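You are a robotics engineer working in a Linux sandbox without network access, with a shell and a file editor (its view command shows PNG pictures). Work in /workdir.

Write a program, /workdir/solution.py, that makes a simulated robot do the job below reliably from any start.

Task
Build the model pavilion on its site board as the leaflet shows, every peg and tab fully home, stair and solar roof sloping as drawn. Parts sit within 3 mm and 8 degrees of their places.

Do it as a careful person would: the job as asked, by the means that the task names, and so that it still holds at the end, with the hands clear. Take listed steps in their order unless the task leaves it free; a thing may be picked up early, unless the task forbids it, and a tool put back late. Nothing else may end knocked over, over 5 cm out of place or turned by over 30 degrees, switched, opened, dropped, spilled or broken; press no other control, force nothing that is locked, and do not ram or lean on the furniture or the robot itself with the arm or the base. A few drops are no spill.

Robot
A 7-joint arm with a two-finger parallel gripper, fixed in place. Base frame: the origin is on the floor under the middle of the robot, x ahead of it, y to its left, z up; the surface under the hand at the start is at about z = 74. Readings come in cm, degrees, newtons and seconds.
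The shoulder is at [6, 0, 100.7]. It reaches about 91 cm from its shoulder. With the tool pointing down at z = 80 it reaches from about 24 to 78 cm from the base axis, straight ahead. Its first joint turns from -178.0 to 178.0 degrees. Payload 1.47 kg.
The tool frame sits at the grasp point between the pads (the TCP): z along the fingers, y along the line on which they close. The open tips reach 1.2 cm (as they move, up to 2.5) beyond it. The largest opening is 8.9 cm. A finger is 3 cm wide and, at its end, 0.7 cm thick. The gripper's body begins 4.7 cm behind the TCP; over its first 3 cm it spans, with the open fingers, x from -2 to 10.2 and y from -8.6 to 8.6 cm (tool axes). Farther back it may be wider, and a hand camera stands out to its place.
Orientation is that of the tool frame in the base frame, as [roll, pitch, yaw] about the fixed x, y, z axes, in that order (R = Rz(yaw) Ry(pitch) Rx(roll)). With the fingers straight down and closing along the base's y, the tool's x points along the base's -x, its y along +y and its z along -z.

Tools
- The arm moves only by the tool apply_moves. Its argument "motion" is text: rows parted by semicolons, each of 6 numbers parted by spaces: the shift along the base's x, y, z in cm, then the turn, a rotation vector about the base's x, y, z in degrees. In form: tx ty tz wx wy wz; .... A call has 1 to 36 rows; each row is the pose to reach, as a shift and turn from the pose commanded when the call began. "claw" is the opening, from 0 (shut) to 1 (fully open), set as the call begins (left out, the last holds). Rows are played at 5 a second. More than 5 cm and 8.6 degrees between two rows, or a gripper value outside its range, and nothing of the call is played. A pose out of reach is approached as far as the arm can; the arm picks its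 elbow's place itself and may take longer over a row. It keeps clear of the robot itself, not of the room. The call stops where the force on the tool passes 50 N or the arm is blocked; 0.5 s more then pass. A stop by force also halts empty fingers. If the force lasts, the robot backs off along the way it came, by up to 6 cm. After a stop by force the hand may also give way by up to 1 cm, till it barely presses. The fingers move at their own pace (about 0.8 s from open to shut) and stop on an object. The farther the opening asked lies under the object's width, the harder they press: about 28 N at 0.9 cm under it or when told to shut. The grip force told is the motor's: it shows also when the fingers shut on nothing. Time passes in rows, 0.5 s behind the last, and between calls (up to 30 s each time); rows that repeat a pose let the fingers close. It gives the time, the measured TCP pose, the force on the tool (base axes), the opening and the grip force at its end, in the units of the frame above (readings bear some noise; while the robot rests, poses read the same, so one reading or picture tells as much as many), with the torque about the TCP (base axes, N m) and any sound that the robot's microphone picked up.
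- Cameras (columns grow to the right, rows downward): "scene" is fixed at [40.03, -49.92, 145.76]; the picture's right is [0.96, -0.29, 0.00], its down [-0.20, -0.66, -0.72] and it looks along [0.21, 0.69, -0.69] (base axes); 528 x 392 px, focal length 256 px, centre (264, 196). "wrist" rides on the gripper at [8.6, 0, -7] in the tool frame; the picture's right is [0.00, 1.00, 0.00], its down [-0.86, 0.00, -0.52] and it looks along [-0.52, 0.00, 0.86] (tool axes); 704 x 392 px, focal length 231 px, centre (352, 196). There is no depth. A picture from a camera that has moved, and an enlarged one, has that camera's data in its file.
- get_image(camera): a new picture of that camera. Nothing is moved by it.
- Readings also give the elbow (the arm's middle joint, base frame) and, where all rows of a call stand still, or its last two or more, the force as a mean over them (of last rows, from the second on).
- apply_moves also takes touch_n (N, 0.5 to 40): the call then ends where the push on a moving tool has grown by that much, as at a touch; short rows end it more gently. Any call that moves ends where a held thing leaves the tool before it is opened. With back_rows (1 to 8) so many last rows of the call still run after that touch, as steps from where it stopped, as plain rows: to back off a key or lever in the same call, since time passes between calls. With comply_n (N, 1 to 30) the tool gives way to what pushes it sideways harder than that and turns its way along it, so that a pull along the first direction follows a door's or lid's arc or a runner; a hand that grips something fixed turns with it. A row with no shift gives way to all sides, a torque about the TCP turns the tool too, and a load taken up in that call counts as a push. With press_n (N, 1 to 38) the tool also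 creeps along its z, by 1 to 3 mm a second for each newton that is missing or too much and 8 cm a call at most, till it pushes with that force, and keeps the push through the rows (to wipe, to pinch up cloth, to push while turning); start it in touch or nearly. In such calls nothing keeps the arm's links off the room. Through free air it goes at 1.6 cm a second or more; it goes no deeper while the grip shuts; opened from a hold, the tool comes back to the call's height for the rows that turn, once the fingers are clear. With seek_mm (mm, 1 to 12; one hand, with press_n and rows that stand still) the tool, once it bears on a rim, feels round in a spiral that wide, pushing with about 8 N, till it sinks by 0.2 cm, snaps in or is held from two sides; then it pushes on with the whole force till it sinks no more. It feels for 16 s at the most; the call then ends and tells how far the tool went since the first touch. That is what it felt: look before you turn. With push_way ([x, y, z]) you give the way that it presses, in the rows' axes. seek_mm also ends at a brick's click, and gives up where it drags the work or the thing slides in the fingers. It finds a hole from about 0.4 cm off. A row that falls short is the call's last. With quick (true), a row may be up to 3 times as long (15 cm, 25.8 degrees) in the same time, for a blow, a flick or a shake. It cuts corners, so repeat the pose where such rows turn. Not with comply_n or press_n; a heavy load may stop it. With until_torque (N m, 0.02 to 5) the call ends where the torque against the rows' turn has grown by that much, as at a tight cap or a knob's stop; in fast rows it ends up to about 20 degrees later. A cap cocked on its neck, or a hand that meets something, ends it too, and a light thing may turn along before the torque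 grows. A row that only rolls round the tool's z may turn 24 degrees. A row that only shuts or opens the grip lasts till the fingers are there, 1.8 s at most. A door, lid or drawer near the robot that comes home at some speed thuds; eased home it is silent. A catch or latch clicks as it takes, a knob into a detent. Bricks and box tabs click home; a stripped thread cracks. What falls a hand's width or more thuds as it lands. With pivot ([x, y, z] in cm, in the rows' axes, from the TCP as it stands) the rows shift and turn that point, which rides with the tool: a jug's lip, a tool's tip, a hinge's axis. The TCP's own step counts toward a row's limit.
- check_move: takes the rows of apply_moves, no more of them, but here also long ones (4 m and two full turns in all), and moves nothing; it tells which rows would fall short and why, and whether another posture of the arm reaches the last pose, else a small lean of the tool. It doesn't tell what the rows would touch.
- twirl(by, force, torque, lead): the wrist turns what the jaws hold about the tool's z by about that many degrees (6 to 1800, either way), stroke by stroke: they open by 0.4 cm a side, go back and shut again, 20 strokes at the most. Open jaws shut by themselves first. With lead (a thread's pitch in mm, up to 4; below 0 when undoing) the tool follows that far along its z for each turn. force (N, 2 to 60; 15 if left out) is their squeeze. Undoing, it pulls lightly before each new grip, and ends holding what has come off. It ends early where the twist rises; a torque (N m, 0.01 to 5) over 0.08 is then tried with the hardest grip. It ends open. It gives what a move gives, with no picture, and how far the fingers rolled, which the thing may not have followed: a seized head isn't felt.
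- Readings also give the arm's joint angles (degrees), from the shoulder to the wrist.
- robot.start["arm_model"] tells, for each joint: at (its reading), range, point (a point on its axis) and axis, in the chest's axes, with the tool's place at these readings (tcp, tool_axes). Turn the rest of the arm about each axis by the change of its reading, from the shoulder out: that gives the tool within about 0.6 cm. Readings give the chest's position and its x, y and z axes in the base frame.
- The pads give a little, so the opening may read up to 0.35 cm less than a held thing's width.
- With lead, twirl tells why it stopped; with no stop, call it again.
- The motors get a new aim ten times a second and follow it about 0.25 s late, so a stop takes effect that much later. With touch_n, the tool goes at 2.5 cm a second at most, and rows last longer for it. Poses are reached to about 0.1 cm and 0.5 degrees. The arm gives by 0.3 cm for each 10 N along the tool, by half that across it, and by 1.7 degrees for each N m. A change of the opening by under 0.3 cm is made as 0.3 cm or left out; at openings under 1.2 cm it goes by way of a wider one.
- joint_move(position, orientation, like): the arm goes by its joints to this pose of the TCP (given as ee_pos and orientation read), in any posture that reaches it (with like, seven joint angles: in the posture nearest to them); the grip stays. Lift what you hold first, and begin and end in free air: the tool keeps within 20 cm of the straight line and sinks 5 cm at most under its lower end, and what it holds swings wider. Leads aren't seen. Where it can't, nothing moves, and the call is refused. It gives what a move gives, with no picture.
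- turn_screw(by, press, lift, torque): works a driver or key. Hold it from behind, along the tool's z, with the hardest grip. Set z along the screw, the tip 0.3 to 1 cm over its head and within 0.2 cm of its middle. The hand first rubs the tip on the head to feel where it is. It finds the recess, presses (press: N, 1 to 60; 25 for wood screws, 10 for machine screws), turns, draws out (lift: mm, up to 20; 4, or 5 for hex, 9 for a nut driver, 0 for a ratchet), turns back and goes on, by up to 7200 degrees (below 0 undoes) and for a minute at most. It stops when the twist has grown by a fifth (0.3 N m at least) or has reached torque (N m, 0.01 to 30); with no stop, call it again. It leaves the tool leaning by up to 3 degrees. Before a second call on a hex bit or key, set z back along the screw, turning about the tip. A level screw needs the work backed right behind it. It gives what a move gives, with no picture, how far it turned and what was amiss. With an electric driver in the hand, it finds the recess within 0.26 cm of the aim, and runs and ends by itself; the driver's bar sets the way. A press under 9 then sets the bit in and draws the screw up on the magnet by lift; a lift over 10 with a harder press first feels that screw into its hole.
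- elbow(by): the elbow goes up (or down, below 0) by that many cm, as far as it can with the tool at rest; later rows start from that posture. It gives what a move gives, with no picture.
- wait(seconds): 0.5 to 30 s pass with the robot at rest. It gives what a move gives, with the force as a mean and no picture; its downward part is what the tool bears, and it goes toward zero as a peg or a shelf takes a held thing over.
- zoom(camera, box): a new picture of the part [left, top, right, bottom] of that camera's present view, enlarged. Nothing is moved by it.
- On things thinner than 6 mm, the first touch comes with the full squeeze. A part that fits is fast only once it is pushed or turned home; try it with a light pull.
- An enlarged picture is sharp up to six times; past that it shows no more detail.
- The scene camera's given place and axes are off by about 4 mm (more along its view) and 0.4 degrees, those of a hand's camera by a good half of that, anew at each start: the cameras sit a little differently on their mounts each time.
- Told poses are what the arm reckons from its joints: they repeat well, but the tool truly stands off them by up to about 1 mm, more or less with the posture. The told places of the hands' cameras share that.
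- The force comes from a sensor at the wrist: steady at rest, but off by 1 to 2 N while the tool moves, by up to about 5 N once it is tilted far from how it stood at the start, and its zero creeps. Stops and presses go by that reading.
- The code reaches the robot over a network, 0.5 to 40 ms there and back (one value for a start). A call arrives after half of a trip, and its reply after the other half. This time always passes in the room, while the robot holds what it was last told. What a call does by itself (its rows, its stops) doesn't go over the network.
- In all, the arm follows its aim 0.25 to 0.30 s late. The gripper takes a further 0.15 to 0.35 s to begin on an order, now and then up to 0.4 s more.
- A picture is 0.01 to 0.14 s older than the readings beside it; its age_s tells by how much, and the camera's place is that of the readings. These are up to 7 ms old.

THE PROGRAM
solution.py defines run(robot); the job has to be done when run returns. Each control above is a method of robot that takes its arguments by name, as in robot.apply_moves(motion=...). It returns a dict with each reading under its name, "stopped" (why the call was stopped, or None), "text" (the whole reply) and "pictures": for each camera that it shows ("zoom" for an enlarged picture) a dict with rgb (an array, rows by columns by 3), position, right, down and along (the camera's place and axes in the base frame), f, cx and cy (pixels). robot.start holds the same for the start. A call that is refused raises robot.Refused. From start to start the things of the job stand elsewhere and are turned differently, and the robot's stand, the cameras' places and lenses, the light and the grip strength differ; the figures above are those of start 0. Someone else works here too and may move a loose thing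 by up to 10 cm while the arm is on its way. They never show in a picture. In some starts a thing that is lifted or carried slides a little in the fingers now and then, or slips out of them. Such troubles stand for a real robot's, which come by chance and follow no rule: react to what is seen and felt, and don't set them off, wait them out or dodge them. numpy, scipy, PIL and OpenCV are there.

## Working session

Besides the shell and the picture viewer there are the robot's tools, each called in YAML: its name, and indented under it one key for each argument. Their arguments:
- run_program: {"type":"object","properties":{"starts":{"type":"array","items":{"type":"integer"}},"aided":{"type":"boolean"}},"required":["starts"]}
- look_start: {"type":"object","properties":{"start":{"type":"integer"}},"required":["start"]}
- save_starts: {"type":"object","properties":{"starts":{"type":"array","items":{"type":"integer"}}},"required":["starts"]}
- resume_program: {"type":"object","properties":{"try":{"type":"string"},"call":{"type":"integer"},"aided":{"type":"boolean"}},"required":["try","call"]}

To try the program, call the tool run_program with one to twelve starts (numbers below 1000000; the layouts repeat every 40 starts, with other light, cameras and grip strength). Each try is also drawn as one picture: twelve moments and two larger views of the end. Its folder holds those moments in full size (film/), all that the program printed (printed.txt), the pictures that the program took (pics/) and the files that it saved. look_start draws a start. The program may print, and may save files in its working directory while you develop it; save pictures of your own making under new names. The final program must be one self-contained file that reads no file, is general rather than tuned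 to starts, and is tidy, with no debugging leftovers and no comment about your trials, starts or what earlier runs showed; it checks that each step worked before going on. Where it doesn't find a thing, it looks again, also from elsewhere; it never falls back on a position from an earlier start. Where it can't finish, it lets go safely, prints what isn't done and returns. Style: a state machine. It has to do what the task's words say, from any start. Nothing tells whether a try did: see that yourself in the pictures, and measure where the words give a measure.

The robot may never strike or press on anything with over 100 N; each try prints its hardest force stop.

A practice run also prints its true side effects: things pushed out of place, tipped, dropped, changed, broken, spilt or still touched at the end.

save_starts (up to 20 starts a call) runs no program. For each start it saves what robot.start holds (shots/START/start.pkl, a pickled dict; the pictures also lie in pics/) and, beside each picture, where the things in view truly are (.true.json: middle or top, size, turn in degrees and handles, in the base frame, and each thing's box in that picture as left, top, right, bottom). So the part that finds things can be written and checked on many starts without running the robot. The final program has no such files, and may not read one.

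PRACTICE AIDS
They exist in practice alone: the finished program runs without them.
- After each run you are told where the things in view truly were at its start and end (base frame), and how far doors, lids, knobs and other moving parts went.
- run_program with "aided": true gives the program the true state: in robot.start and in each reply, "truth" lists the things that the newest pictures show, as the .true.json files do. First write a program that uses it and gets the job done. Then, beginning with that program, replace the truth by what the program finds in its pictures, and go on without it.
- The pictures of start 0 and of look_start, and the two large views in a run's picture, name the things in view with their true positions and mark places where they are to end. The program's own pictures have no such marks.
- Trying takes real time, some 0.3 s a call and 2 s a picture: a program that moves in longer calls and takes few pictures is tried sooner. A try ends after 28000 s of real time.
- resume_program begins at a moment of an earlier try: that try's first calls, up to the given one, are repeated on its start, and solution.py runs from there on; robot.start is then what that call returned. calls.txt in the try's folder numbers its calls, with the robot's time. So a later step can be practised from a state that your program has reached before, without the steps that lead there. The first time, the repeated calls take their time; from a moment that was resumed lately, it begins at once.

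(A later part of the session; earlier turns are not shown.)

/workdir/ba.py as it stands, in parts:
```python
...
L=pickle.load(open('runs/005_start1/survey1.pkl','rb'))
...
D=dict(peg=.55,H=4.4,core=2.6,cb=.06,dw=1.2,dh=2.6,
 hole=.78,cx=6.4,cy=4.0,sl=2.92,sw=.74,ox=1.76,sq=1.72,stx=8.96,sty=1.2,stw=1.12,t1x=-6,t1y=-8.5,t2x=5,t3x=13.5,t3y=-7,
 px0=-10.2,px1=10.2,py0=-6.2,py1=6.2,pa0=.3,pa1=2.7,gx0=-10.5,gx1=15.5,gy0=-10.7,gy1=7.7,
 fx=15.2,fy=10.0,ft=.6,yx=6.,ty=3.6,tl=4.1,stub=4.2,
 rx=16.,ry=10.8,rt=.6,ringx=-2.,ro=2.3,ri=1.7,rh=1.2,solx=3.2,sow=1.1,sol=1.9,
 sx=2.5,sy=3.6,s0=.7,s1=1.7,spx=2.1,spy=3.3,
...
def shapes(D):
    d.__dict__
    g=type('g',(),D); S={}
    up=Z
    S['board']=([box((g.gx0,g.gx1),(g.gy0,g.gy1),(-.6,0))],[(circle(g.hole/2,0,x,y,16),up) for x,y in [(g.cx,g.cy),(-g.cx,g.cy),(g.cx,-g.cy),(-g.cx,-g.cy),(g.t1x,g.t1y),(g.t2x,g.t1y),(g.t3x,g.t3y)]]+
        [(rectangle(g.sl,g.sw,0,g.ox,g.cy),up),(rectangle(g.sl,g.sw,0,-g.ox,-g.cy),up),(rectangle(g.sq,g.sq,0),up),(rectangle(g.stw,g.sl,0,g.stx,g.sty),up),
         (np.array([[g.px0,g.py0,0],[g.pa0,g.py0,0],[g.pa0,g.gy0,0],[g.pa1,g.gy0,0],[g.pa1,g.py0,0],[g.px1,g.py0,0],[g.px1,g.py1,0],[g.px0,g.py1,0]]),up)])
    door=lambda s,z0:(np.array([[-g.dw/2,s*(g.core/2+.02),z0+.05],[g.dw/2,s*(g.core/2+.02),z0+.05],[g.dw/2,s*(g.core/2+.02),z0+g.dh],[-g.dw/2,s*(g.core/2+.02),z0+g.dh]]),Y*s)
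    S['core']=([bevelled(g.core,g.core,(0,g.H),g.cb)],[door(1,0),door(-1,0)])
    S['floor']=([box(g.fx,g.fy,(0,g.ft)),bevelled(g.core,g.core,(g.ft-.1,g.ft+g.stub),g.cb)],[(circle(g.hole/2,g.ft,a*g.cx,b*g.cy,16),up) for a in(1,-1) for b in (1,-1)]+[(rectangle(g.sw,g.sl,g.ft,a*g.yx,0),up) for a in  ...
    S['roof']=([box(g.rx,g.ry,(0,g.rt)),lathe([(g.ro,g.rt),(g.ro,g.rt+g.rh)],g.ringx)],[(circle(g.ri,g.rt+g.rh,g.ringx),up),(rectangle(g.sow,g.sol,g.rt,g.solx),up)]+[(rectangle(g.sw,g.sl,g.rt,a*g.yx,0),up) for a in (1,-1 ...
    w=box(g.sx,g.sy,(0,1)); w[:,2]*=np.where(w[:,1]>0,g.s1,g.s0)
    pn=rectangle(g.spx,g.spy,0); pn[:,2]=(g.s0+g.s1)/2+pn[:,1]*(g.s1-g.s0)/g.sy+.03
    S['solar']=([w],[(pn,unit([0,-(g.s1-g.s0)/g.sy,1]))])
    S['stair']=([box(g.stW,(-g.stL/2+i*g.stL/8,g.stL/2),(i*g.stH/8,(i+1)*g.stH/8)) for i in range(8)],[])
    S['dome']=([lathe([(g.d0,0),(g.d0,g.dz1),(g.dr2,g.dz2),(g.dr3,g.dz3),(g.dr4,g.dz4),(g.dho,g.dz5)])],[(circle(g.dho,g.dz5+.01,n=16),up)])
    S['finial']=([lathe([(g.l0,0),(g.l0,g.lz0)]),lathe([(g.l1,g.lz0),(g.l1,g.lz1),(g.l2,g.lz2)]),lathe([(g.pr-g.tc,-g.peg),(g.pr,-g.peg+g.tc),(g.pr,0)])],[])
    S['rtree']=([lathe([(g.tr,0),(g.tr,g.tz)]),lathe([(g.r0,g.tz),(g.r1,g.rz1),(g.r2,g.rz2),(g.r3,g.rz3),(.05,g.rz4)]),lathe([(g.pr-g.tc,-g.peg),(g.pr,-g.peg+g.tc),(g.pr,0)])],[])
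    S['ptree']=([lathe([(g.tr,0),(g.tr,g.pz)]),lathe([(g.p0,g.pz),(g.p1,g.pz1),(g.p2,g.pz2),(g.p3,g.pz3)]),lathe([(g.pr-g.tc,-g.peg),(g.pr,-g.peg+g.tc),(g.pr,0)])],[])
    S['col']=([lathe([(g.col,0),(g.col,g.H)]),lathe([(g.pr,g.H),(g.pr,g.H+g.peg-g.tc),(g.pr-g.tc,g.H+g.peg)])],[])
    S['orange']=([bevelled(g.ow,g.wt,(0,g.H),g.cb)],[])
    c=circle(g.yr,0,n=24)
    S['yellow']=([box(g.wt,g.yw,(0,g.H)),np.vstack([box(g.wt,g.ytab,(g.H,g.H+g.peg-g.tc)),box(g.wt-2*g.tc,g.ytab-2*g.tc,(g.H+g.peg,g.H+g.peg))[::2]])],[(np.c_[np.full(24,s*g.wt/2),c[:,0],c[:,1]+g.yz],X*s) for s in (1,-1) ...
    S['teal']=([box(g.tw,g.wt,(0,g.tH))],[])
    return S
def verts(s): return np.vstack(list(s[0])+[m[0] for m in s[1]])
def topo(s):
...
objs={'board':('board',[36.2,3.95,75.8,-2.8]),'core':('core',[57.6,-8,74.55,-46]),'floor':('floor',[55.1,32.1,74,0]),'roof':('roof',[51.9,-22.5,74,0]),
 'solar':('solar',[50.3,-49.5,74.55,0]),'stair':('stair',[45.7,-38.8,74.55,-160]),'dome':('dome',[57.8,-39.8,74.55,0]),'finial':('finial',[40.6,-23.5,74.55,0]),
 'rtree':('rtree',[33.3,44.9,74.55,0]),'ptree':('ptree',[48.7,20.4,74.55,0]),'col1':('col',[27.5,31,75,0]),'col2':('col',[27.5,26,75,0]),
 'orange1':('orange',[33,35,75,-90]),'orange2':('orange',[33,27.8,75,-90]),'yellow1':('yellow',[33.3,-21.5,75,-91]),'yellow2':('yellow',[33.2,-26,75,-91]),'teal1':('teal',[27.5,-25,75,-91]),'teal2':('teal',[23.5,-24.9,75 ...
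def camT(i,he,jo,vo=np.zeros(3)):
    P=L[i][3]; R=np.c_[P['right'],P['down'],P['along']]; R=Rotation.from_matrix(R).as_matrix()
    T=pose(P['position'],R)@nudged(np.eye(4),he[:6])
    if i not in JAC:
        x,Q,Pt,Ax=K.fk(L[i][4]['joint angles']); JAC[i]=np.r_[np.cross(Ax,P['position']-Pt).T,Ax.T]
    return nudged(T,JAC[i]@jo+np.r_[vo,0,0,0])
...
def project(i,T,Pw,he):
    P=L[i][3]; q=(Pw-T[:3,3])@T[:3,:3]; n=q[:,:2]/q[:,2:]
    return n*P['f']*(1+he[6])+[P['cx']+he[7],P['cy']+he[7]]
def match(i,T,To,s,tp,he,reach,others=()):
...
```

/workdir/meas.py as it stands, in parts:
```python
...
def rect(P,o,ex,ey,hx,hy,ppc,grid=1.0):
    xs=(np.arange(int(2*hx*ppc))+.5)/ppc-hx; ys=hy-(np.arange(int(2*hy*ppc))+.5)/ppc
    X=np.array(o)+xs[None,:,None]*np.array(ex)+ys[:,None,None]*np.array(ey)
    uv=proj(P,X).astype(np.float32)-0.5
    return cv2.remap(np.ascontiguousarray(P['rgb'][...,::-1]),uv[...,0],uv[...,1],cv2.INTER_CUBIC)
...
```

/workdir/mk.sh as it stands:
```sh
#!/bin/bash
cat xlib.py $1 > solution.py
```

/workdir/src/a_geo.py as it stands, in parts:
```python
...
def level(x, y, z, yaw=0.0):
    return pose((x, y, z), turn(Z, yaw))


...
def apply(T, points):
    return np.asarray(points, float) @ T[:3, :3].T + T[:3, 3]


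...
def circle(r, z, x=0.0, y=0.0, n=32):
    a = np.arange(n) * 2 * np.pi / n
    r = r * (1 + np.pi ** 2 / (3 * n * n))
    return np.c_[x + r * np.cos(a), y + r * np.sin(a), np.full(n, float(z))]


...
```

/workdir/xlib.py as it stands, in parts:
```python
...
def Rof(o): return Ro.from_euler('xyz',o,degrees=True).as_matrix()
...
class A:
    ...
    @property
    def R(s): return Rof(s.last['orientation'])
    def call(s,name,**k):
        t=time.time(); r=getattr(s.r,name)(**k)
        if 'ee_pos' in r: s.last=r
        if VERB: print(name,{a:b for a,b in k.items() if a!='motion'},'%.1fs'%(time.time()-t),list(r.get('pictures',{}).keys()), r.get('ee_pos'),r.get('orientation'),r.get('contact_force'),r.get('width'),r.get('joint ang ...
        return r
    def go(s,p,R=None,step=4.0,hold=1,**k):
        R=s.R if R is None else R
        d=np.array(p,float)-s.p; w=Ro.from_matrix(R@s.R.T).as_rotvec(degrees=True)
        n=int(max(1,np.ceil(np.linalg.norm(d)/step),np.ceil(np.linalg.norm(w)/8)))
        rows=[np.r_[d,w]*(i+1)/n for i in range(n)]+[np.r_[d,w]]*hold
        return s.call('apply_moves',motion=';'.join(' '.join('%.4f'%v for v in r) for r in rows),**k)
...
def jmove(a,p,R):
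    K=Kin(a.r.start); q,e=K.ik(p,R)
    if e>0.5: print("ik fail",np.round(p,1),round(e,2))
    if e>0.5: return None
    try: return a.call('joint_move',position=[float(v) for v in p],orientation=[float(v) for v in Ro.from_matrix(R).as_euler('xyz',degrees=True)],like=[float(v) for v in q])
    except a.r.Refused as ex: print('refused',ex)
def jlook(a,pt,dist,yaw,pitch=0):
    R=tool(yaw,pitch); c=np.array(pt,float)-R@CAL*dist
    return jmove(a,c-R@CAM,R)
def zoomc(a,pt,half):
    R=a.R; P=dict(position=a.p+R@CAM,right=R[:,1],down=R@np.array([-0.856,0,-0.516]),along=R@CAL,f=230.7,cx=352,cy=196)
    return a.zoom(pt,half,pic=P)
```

```bash
cd /workdir; cat > ba1.py <<'EOF'
exec(open('ba.py').read())
import os
objs['floor'][1][3]=42; objs['roof'][1][3]=296; objs['solar'][1][3]=162
on=list(objs); dn=list(D); D0=dict(D)
st=dict(he=np.zeros(8),jo=np.zeros(7),vo=np.zeros((len(L),3)),po=np.array([objs[n][1] for n in on],float),dv=np.array([D[k] for k in dn],float))
if os.path.exists('tmp/ba.pkl') and len(sys.argv)>2:
    old,od=pickle.load(open('tmp/ba.pkl','rb')); st.update({k:v for k,v in old.items() if k!='dv'}); st['dv']=np.array([od.get(k,D[k]) for k in dn])
po0=np.array([objs[n][1] for n in on],float)
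def pack(s): return np.concatenate([s[k].ravel() for k in('he','jo','vo','po','dv')])
def unpack(x):
    o={};i=0
    for k in('he','jo','vo','po','dv'): n=st[k].size; o[k]=x[i:i+n].reshape(st[k].shape); i+=n
    return o
sig=dict(he=np.array([.3,.3,.3,.006,.006,.006,.003,.5]),jo=np.full(7,.001),vo=np.full((len(L),3),.015),po=np.tile([2,2,.004,30.],(len(on),1)),dv=np.full(len(dn),.3))
for j,n in enumerate(on):
    if n[:3] in('col','ora','yel','tea') or n in('dome','solar'): sig['po'][j,2]=.02
prior=pack(dict(he=st['he']*0,jo=st['jo']*0,vo=st['vo']*0,po=po0,dv=np.array([D0[k] for k in dn])));sg=pack(sig)
def views(n): return [i for i in range(len(L)) if L[i][0]==objs[n][0]]
def stage(reach,freed,draw=False):
    global st
    S=shapes(dict(zip(dn,st['dv']))); TP={k:topo(s) for k,s in S.items()}; M=[]
    for j,n in enumerate(on):
        k=objs[n][0]
        for i in views(n):
            oth=[(level(*st['po'][j2]),TP[objs[n2][0]][1]) for j2,n2 in enumerate(on) if n2!=n and n2!='board' and np.linalg.norm(st['po'][j2,:2]-st['po'][j,:2])<14]
            idx,fo,nn,uv=match(i,camT(i,st['he'],st['jo'],st['vo'][i]),level(*st['po'][j]),S[k],TP[k],st['he'],reach,oth)
            if len(idx): M.append((j,k,i,TP[k][0][idx],fo,nn,uv))
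    if draw: return M
    def res(x,only=None):
        s=unpack(x); S=shapes(dict(zip(dn,s['dv']))); VV={k:verts(v) for k,v in S.items()}; out=[]
        CT={i:camT(i,s['he'],s['jo'],s['vo'][i]) for i in range(len(L))}
        for j,k,i,R,fo,nn,uv in M:
            V=VV[k]; P=V[R[:,0].astype(int)]*(1-R[:,2:3])+V[R[:,1].astype(int)]*R[:,2:3]
            out.append(((project(i,CT[i],apply(level(*s['po'][j]),P),s['he'])-fo)*nn).sum(1))
        return np.concatenate(out)
    x=pack(st); r=res(x); s2=sg.copy()
    if not freed: s2[-len(dn):]=.003
    vi=np.concatenate([np.full(len(m[4]),m[2]) for m in M]); J=np.zeros((len(r),len(x)),np.float32)
    for c in range(len(x)):
        if 15<=c<15+3*len(L): continue
        e=x.copy(); e[c]+=1e-5; J[:,c]=(res(e)-r)/1e-5
    for a in range(3):
        e=x.copy(); e[15+a:15+3*len(L):3]+=1e-5; J[np.arange(len(r)),15+3*vi+a]=(res(e)-r)/1e-5
    dx=np.zeros(len(x))
    for it in range(8):
        rr=r+J@dx; w=1/(1+(rr/max(.5,reach/6))**2)**2*.2
        Jw=J*w[:,None].astype(np.float32); H=(Jw.T@J).astype(float)+np.diag(1/s2**2); dx=np.linalg.solve(H,-Jw.T@r-(x-prior)/s2**2)
    st=unpack(x+dx); print(reach,len(r),'med',np.median(abs(r+J@dx)).round(2),flush=True)
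for reach,fr in eval(sys.argv[1]): stage(reach,fr)
pickle.dump((st,dict(zip(dn,st['dv']))),open('tmp/ba.pkl','wb'))
np.set_printoptions(suppress=True,precision=3)
print('he',st['he'][:3],np.degrees(st['he'][3:6]),st['he'][6:],'jo',np.degrees(st['jo']),'vo',st['vo'].std(0))
print({n:st['po'][j].round(2).tolist() for j,n in enumerate(on)})
print(' '.join(f'{k}={v:.3f}' for k,v in zip(dn,st['dv'])))
M=stage(4,0,True); ims={}
for j,k,i,R,fo,nn,uv in M:
    im=ims.setdefault(i,np.ascontiguousarray(L[i][3]['rgb'][...,::-1]).copy())
    for p,q in zip(uv,fo): cv2.circle(im,tuple((p-.5).round().astype(int)),1,(0,255,0) if np.linalg.norm(p-q)<.8 else (255,0,255),-1)
sel=[5,11,16,28,44,50,74,68,62,33,38,53,19,79,1]
cv2.imwrite('tmp/a.png',np.vstack([np.hstack([ims.get(i,L[i][3]['rgb'])[::-1,::-1][:,162:542] for i in sel[r*5:r*5+5]]) for r in range(3)]))
EOF
time python3 ba1.py "[(30,0),(25,0),(20,0),(15,1),(10,1),(8,1),(6,1),(4,1)]"
```

```text
30 25472 med 1.02
25 26101 med 0.75
20 26568 med 0.54
15 26576 med 0.23
10 26270 med 0.17
8 26778 med 0.16
6 26719 med 0.15
4 26600 med 0.14
he [0.187 0.013 0.036] [-0.06  -0.172  0.296] [-0.    -0.099] jo [ 0.001 -0.013  0.039  0.075 -0.069 -0.039  0.009] vo [0.008 0.009 0.006]
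{'board': [36.09, 3.89, 75.8, -2.92], 'core': [57.63, -8.02, 74.55, -46.18], 'floor': [55.73, 32.18, 74.0, 40.79], 'roof': [52.84, -22.95, 74.0, 306.45], 'solar': [50.27, -49.44, 74.54, 159.94], 'stair': [45.75, -38.78, 74.55, -160.0], 'dome': [57.98, -39.9, 74.58, -6.51], 'finial': [40.68, -23.46, 74.55, -34.41], 'rtree': [33.45, 44.93, 74.55, -3.39], 'ptree': [48.8, 20.37, 74.55, 1.94], 'col1': [27.58, 30.99, 75.01, 4.24], 'col2': [27.58, 25.98, 75.01, 0.11], 'orange1': [33.08, 35.0, 74.99, -90.19], 'orange2': [33.07, 27.79, 74.99, -90.08], 'yellow1': [33.31, -21.52, 75.01, -90.65], 'yellow2': [33.26, -26.02, 75.01, -90.65], 'teal1': [27.58, -24.94, 75.01, -90.61], 'teal2': [23.58, -24.9, 75.0, -90.61]}
peg=0.558 H=4.396 core=2.602 cb=0.081 dw=1.244 dh=2.860 hole=0.777 cx=6.407 cy=4.005 sl=2.891 sw=0.691 ox=1.803 sq=1.700 stx=8.957 sty=1.201 stw=1.101 t1x=-6.004 t1y=-8.508 t2x=5.003 t3x=13.513 t3y=-7.008 px0=-10.181 px1=10.192 py0=-6.189 py1=6.193 pa0=0.294 pa1=2.714 gx0=-10.486 gx1=15.493 gy0=-10.692 gy1=7.693 fx=15.079 fy=10.396 ft=0.565 yx=6.408 ty=3.324 tl=4.117 stub=4.390 rx=15.616 ry=10.395 rt=0.586 ringx=-2.003 ro=2.299 ri=1.731 rh=1.153 solx=3.508 sow=1.092 sol=2.079 sx=2.410 sy=3.612 s0=0.905 s1=1.709 spx=2.124 spy=3.163 stW=1.775 stL=5.597 stH=4.979 d0=2.287 dz1=0.931 dr2=2.052 dz2=1.481 dr3=1.286 dz3=2.403 dr4=0.697 dz4=2.920 dz5=2.976 dho=0.366 l0=0.648 lz0=1.204 l1=0.750 lz1=1.204 l2=0.101 lz2=1.908 tr=0.596 tz=2.153 r0=1.261 r1=1.476 rz1=2.749 r2=1.499 rz2=3.684 r3=1.101 rz3=4.608 rz4=5.000 pz=1.571 p0=1.192 p1=1.199 pz1=2.521 p2=0.823 pz2=4.083 p3=0.097 pz3=6.393 col=0.604 pr=0.349 ow=4.838 wt=0.608 yw=5.612 ytab=2.806 yr=1.092 yz=2.193 tw=9.012 tH=4.322 tc=0.125
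real	0m37.154s
user	0m44.948s
sys	0m2.161s
```

View /workdir/tmp/a.png

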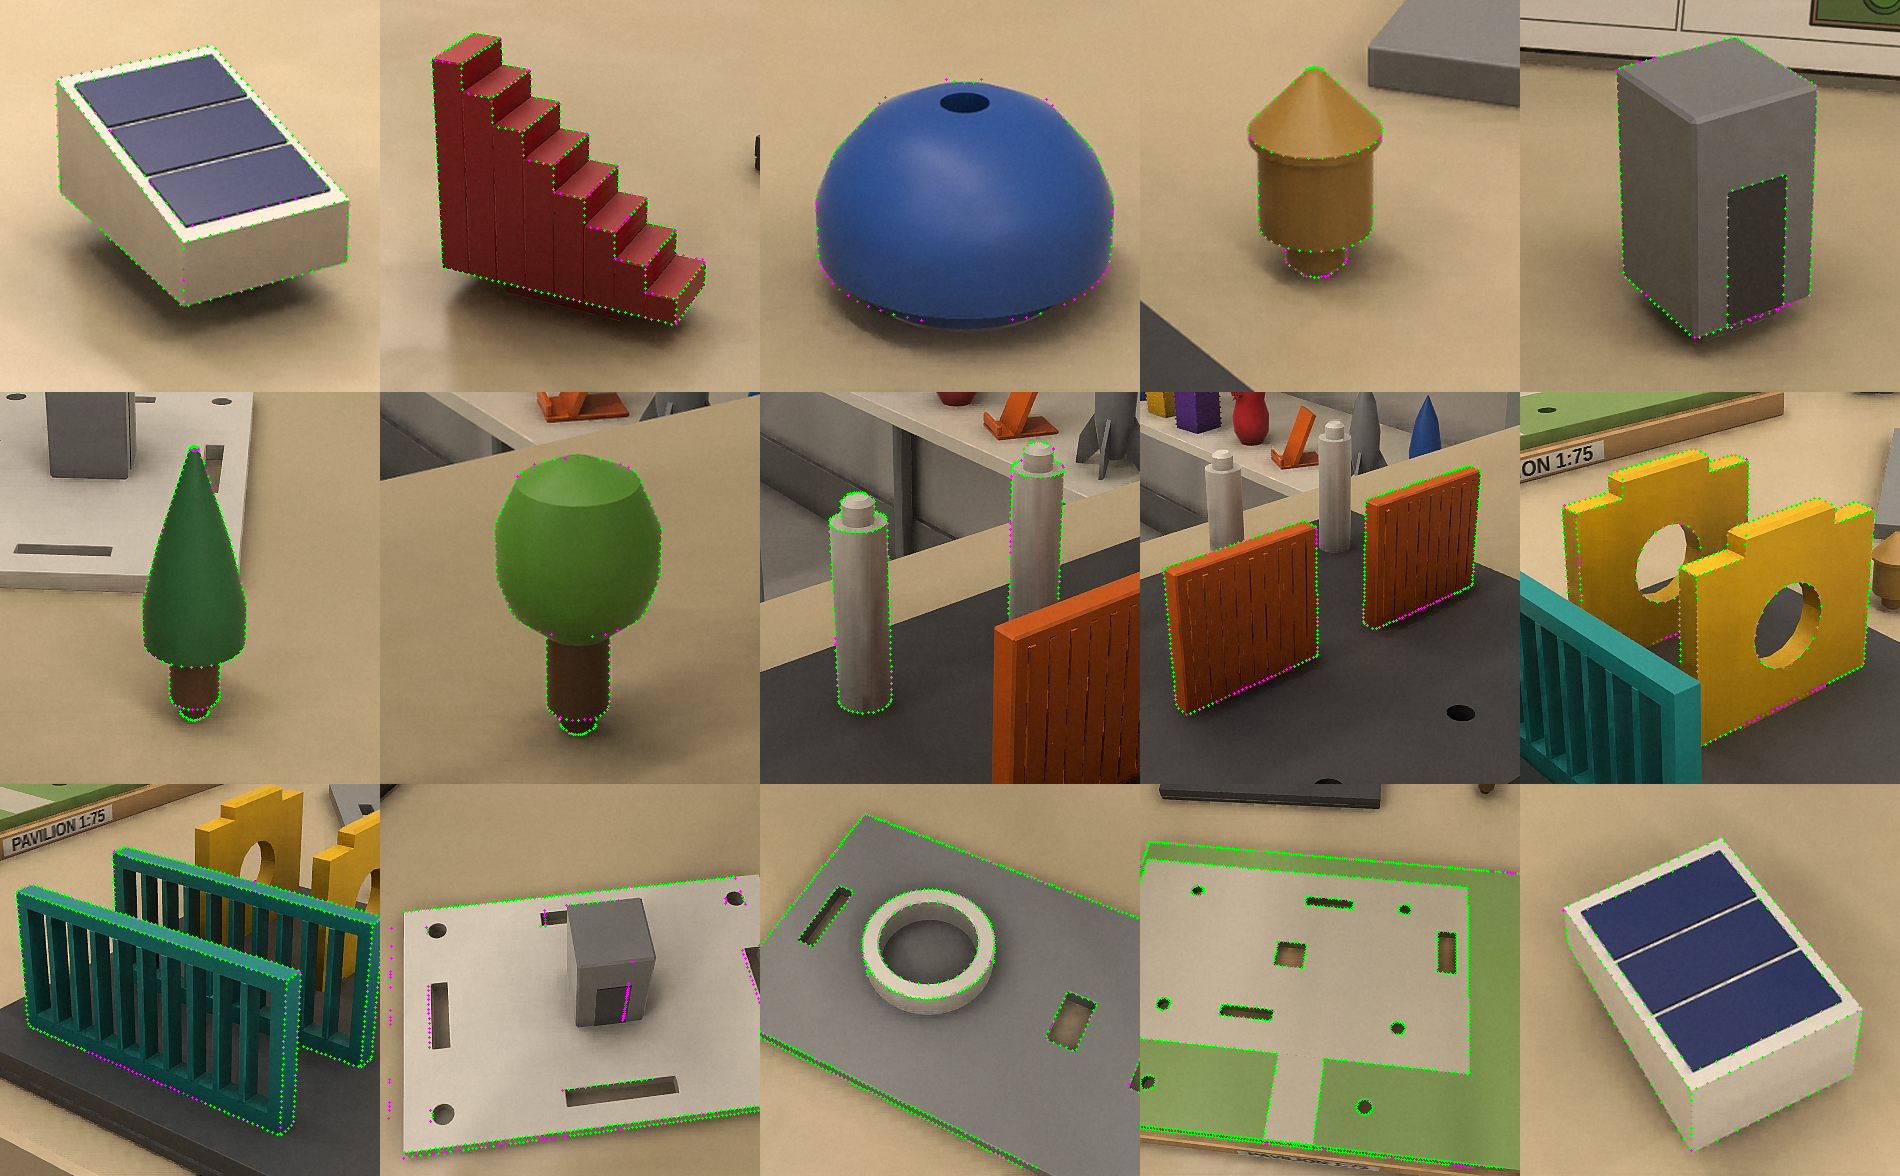

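```bash
cd /workdir; python3 - <<'EOF'
import pickle,numpy as np
st,od=pickle.load(open('tmp/ba.pkl','rb'))
a=np.radians(40.8); st['po'][2,:2]+=-0.62*np.array([np.cos(a),np.sin(a)])*-1
od.update(fx=15.6,yx=6.0,ty=3.3,ft=.6,d0=2.3,dz1=.9,dr2=2.05,dz2=1.6,dr3=1.5,dz3=2.3,dr4=.8,dz4=2.78,dz5=2.85,r00=.9)
pickle.dump((st,od),open('tmp/ba.pkl','wb'))
EOF
sed -i 's/r0=.7,/r00=.9,rz0=2.0,r0=1.3,/; s/lathe(\[(g.r0,g.tz),/lathe([(g.r00,g.rz0),(g.r0,g.tz+.1),/; s/S\[.dome.\]=(\[lathe(\[(g.d0,0)/S["dome"]=([lathe([(g.dp-g.tc,-g.peg),(g.dp,-g.peg+g.tc),(g.dp,0)]),lathe([(g.d0,0)/; s/dho=.39/dho=.39,dp=1.7/' ba.py
sed -i 's/^sel=.*/sel=[16,17,13,74,75,52,53,54,56,57,28,29,50,51,71]/' ba1.py
python3 ba1.py "[(15,0),(12,1),(10,1),(8,1),(6,1),(4,1),(4,1)]" c | tail -3
```

```text
he [0.186 0.017 0.034] [-0.049 -0.17   0.295] [-0.    -0.094] jo [ 0.001 -0.018  0.038  0.072 -0.068 -0.036  0.009] vo [0.008 0.009 0.007]
{'board': [36.1, 3.89, 75.8, -2.92], 'core': [57.64, -8.02, 74.55, -46.16], 'floor': [56.31, 32.68, 74.0, 40.79], 'roof': [52.85, -22.95, 74.0, 306.45], 'solar': [50.27, -49.44, 74.55, 159.94], 'stair': [45.75, -38.79, 74.55, -160.01], 'dome': [57.99, -39.9, 74.56, -6.41], 'finial': [40.68, -23.46, 74.55, -38.15], 'rtree': [33.45, 44.93, 74.55, 18.38], 'ptree': [48.81, 20.37, 74.55, 1.97], 'col1': [27.59, 30.99, 75.01, 4.19], 'col2': [27.58, 25.98, 75.01, 0.21], 'orange1': [33.08, 35.0, 74.99, -90.19], 'orange2': [33.07, 27.79, 74.99, -90.08], 'yellow1': [33.31, -21.52, 75.01, -90.65], 'yellow2': [33.26, -26.03, 75.01, -90.65], 'teal1': [27.59, -24.94, 75.01, -90.61], 'teal2': [23.58, -24.9, 75.0, -90.61]}
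peg=0.555 H=4.400 core=2.605 cb=0.083 dw=1.244 dh=2.867 hole=0.773 cx=6.414 cy=4.009 sl=2.896 sw=0.680 ox=1.804 sq=1.701 stx=8.961 sty=1.202 stw=1.101 t1x=-6.006 t1y=-8.511 t2x=5.005 t3x=13.519 t3y=-7.011 px0=-10.185 px1=10.197 py0=-6.191 py1=6.196 pa0=0.294 pa1=2.716 gx0=-10.490 gx1=15.500 gy0=-10.696 gy1=7.696 fx=15.628 fy=10.405 ft=0.566 yx=5.737 ty=4.009 tl=4.081 stub=4.395 rx=15.618 ry=10.398 rt=0.588 ringx=-2.003 ro=2.300 ri=1.731 rh=1.154 solx=3.511 sow=1.093 sol=2.080 sx=2.411 sy=3.613 s0=0.906 s1=1.710 spx=2.125 spy=3.164 stW=1.774 stL=5.600 stH=4.986 d0=2.293 dz1=0.954 dr2=2.059 dz2=1.515 dr3=1.301 dz3=2.417 dr4=0.728 dz4=2.955 dz5=3.011 dho=0.366 dp=1.599 l0=0.648 lz0=1.206 l1=0.750 lz1=1.207 l2=0.102 lz2=1.909 tr=0.597 tz=2.411 r00=1.163 rz0=2.081 r0=1.455 r1=1.300 rz1=2.600 r2=1.507 rz2=3.665 r3=1.101 rz3=4.613 rz4=5.000 pz=1.575 p0=1.192 p1=1.200 pz1=2.525 p2=0.824 pz2=4.087 p3=0.097 pz3=6.399 col=0.604 pr=0.349 ow=4.842 wt=0.608 yw=5.614 ytab=2.807 yr=1.093 yz=2.196 tw=9.015 tH=4.324 tc=0.122
```

View /workdir/tmp/a.png

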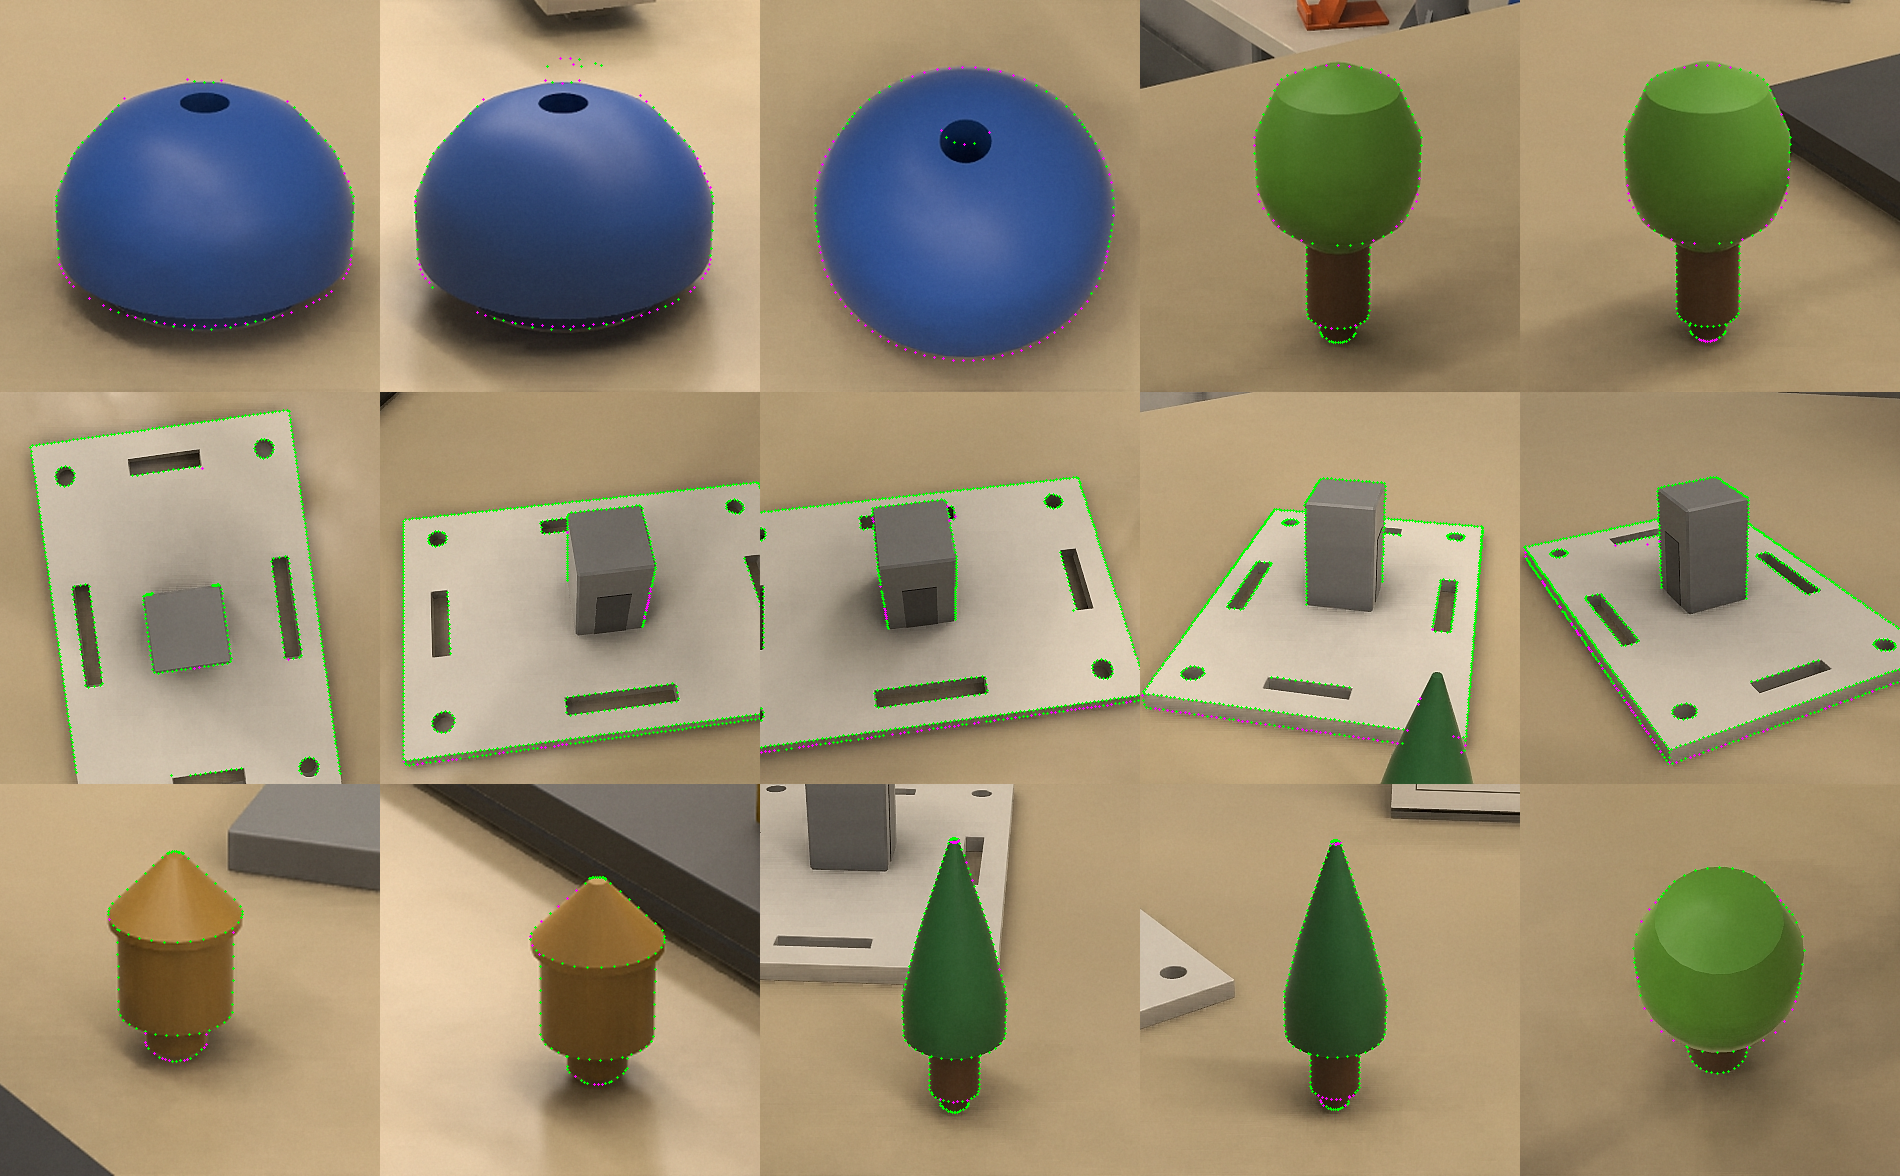

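```bash
cd /workdir; python3 - <<'EOF'
import pickle,numpy as np
st,od=pickle.load(open('tmp/ba.pkl','rb'))
st['po'][6,2]=74.8
od.update(yx=6.4,ft=.6,d0=2.3,dz1=1.0,dr2=1.95,dz2=1.75,dr3=1.25,dz3=2.35,dr4=.8,dz4=2.52,dz5=2.6,dho=.39,dp=1.7,dpl=.8,r00=.6,rz0=2.0,r0=1.1,tz=2.05,r1=1.5,rz1=2.9,r2=1.5,rz2=3.7)
pickle.dump((st,od),open('tmp/ba.pkl','wb'))
EOF
sed -i 's/lathe(\[(g.dp-g.tc,-g.peg),(g.dp,-g.peg+g.tc)/lathe([(g.dp-g.tc,-g.dpl),(g.dp,-g.dpl+g.tc)/; s/dp=1.7/dp=1.7,dpl=.8/; s/\[57.8,-39.8,74.55,0\]/[57.8,-39.8,74.8,0]/' ba.py
sed -i "s/ or n in('dome','solar'): sig\['po'\]\[j,2\]=.02/: sig['po'][j,2]=.02\n    if n=='dome': sig['po'][j,2]=.3/; s/^sel=.*/sel=[16,17,13,74,75]*3/; s/for r in range(3)\]/for r in range(1)]/" ba1.py
python3 ba1.py "[(10,1),(8,1),(6,1),(4,1),(4,1)]" c | tail -2
cat > e3.py <<'EOF'
def run(robot):
    a=A(robot); S=robot.start['pictures']['scene']; log=[]
    def zs(tag,pt,half):
        d=np.array(pt,float)-S['position']; z=d@S['along']; u=S['cx']+S['f']*(d@S['right'])/z; v=S['cy']+S['f']*(d@S['down'])/z; h=half*S['f']/z; w=h*528/392
        log.append((tag,a.call('zoom',camera='scene',box=[int(max(0,u-w)),int(max(0,v-h)),int(min(528,u+w)),int(min(392,v+h))])['pictures']['zoom'],dict(a.last)))
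    def zw(tag):
        log.append((tag,a.call('get_image',camera='wrist')['pictures']['wrist'],dict(a.last)))
    c=S['position']; p=np.array([42,12,108.]); v=(p-c)/np.linalg.norm(p-c); h=np.cross(v,[0,0,1]); h/=np.linalg.norm(h); dn=np.cross(v,h)
    if dn[2]>0: dn=-dn
    for tag,R in (('x',np.c_[-v,np.cross(dn,-v),dn]),('y',np.c_[np.cross(v,dn),v,dn]),('y2',np.c_[np.cross(-v,dn),-v,dn])):
        if jmove(a,p,R) is None: continue
        for cl in ((1,.75,.5,.3,.15,0) if tag=='x' else (1,0)):
            a.go(a.p,hold=5,claw=cl); print(tag,cl,a.last['width'],a.last['grip_force'])
            zs((tag,cl),a.p-R[:,2]*2,7.5)
            if cl in (1,0): zs((tag,cl,'w'),a.p-R[:,2]*11,17)
            if tag=='x': zw((tag,cl,'wrist'))
    a.go(a.p,hold=3,claw=1)
    for p in ([33,29,75],[31,-27,75]):
        for yaw in (90,-90):
            jlook(a,p,30,yaw+(20 if p[1]>0 else -20),-15); a.call('wait',seconds=.5); log.append((('rack',),zoomc(a,p,13)['pictures']['zoom'],dict(a.last)))
    pickle.dump(log,open('survey2.pkl','wb'))
EOF
./mk.sh e3.py
```

```text
{'board': [36.1, 3.89, 75.8, -2.91], 'core': [57.64, -8.02, 74.55, -46.16], 'floor': [56.31, 32.68, 74.0, 40.79], 'roof': [52.85, -22.96, 74.0, 306.45], 'solar': [50.27, -49.44, 74.55, 159.94], 'stair': [45.75, -38.79, 74.55, -160.01], 'dome': [57.99, -39.9, 74.68, -6.42], 'finial': [40.68, -23.46, 74.55, -26.22], 'rtree': [33.45, 44.93, 74.55, 19.05], 'ptree': [48.81, 20.37, 74.55, 1.99], 'col1': [27.59, 30.99, 75.01, 4.21], 'col2': [27.58, 25.98, 75.01, 1.18], 'orange1': [33.08, 35.0, 74.99, -90.19], 'orange2': [33.07, 27.79, 74.99, -90.08], 'yellow1': [33.31, -21.52, 75.01, -90.64], 'yellow2': [33.26, -26.03, 75.01, -90.65], 'teal1': [27.59, -24.94, 75.01, -90.61], 'teal2': [23.58, -24.9, 75.0, -90.61]}
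peg=0.556 H=4.400 core=2.605 cb=0.083 dw=1.244 dh=2.868 hole=0.773 cx=6.414 cy=4.008 sl=2.889 sw=0.679 ox=1.804 sq=1.701 stx=8.961 sty=1.202 stw=1.101 t1x=-6.006 t1y=-8.511 t2x=5.005 t3x=13.519 t3y=-7.011 px0=-10.185 px1=10.196 py0=-6.191 py1=6.196 pa0=0.294 pa1=2.716 gx0=-10.489 gx1=15.500 gy0=-10.696 gy1=7.696 fx=15.627 fy=10.403 ft=0.569 yx=6.415 ty=4.008 tl=4.081 stub=4.394 rx=15.621 ry=10.397 rt=0.588 ringx=-2.005 ro=2.300 ri=1.731 rh=1.154 solx=3.509 sow=1.093 sol=2.080 sx=2.411 sy=3.613 s0=0.906 s1=1.709 spx=2.125 spy=3.163 stW=1.773 stL=5.600 stH=4.987 d0=2.296 dz1=0.820 dr2=2.057 dz2=1.402 dr3=1.242 dz3=2.367 dr4=0.664 dz4=2.868 dz5=2.893 dho=0.367 dp=1.753 dpl=0.573 l0=0.647 lz0=1.207 l1=0.750 lz1=1.208 l2=0.101 lz2=1.910 tr=0.596 tz=2.062 r00=0.900 rz0=2.000 r0=1.266 r1=1.477 rz1=2.759 r2=1.500 rz2=3.690 r3=1.100 rz3=4.616 rz4=5.000 pz=1.576 p0=1.192 p1=1.200 pz1=2.527 p2=0.824 pz2=4.087 p3=0.097 pz3=6.400 col=0.604 pr=0.349 ow=4.842 wt=0.608 yw=5.613 ytab=2.807 yr=1.093 yz=2.196 tw=9.014 tH=4.324 tc=0.124
```

View /workdir/tmp/a.png

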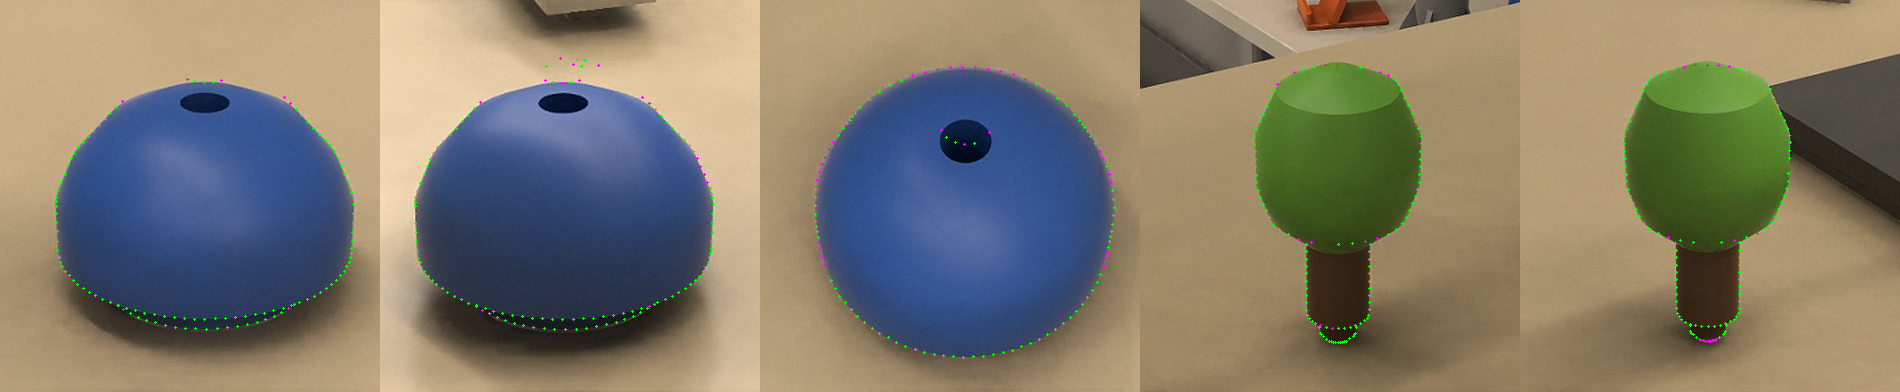

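run_program:
  starts: [1]

```text
start 1: the program ran to its end; ended at 56 s after 48 calls; force stops 0; side effects: none; picture: runs/006_start1/film.png
truly, at the start (base frame, cm): model site board middle [38.5, 2.3, 74.9], turned -3.0 degrees; grey lift core middle [57.6, -8.0, 76.5], turned -46.0 degrees; white column middle [27.5, 36.0, 77.2], turned -90.0 degrees; white column middle [27.5, 31.0, 77.2], turned -90.0 degrees; white column middle [27.5, 26.0, 77.2], turned -90.0 degrees; white column middle [27.5, 21.0, 77.2], turned -90.0 degrees; orange wall middle [33.0, 35.0, 76.9], turned -90.0 degrees; yellow end wall middle [33.3, -21.5, 77.2], turned -91.0 degrees; teal window screen middle [27.5, -25.0, 76.9], turned -91.0 degrees; round tree middle [32.8, 51.6, 76.8], turned -72.0 degrees; orange wall middle [33.0, 27.8, 76.9], turned -90.0 degrees; yellow end wall middle [33.2, -26.0, 77.2], turned -91.0 degrees; teal window screen middle [23.5, -24.9, 76.9], turned -91.0 degrees; round tree middle [33.3, 44.9, 76.8], turned -82.0 degrees; pointed tree middle [48.7, 20.4, 77.5], turned -106.0 degrees; red stair middle [45.7, -38.8, 76.8], turned -160.0 degrees
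truly, at the end (base frame, cm): model site board middle [38.5, 2.3, 74.9], turned -3.0 degrees; grey lift core middle [57.6, -8.0, 76.5], turned -46.0 degrees; white column middle [27.5, 36.0, 77.2], turned -90.0 degrees; white column middle [27.5, 31.0, 77.2], turned -90.0 degrees; white column middle [27.5, 26.0, 77.2], turned -90.0 degrees; white column middle [27.5, 21.0, 77.2], turned -90.0 degrees; orange wall middle [33.0, 35.0, 76.9], turned -90.0 degrees; yellow end wall middle [33.3, -21.5, 77.2], turned -91.0 degrees; teal window screen middle [27.5, -25.0, 76.9], turned -91.0 degrees; round tree middle [32.8, 51.6, 76.8], turned -72.0 degrees; orange wall middle [33.0, 27.8, 76.9], turned -90.0 degrees; yellow end wall middle [33.2, -26.0, 77.2], turned -91.0 degrees; teal window screen middle [23.5, -24.9, 76.9], turned -91.0 degrees; round tree middle [33.3, 44.9, 76.8], turned -82.0 degrees; pointed tree middle [48.7, 20.4, 77.5], turned -106.0 degrees; red stair middle [45.7, -38.8, 76.8], turned -160.0 degrees
x 1 8.88 0.1
x 0.75 6.68 0.1
x 0.5 4.4 0.1
x 0.3 2.68 0.2
x 0.15 1.28 0.1
x 0 0.0 22.6
y 1 8.88 0.1
y 0 0.0 22.5
y2 1 8.88 0.0
y2 0 0.0 22.4
```

```bash
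cd /workdir; cat > g1.py <<'EOF'
from meas import *
from xlib import Rof
G=pickle.load(open('runs/006_start1/survey2.pkl','rb'))
def rg(e,hx,z0,z1,ppc,step):
    tag,P,r=e; R=Rof(r['orientation']); ex=R[:,1] if tag[0]=='x' else R[:,0]
    im=rect(P,np.array(r['ee_pos'])+R[:,2]*(z0+z1)/2,ex,-R[:,2],hx,(z1-z0)/2,ppc)
    im=(255*(im/255.)**0.6).astype(np.uint8)
    for x in range(-30,31,step):
        for z in range(-40,10,step):
            u,v=int((x+hx)*ppc),int((z-z0)*ppc); cv2.circle(im,(u,v),2 if x==0 or z==0 else 1,(0,0,255) if x%5 or z%5 else (0,255,0),-1)
    cv2.putText(im,str(tag),(3,14),0,.5,(0,0,255),1); return im
a=[rg(e,9,-8,4,26,1) for e in G if len(e[0])==2]
a=[a[i] for i in (0,1,2,3,4,5,6,7)]
cv2.imwrite('tmp/a.png',np.vstack([np.hstack(a[:4]),np.hstack(a[4:8])]))
b=[rg(e,15,-27,4,15,1) for e in G if len(e[0])==3 and e[0][2]=='w']
w=[cv2.resize(e[1]['rgb'][...,::-1],(600,334)) for e in G if len(e[0])==3 and e[0][2]=='wrist']
cv2.imwrite('tmp/b.png',np.vstack([np.hstack([b[0],b[1],b[2],b[5]]),np.hstack([w[2],w[4],w[5]])]))
EOF
python3 g1.py
```

```text
(no output)
```

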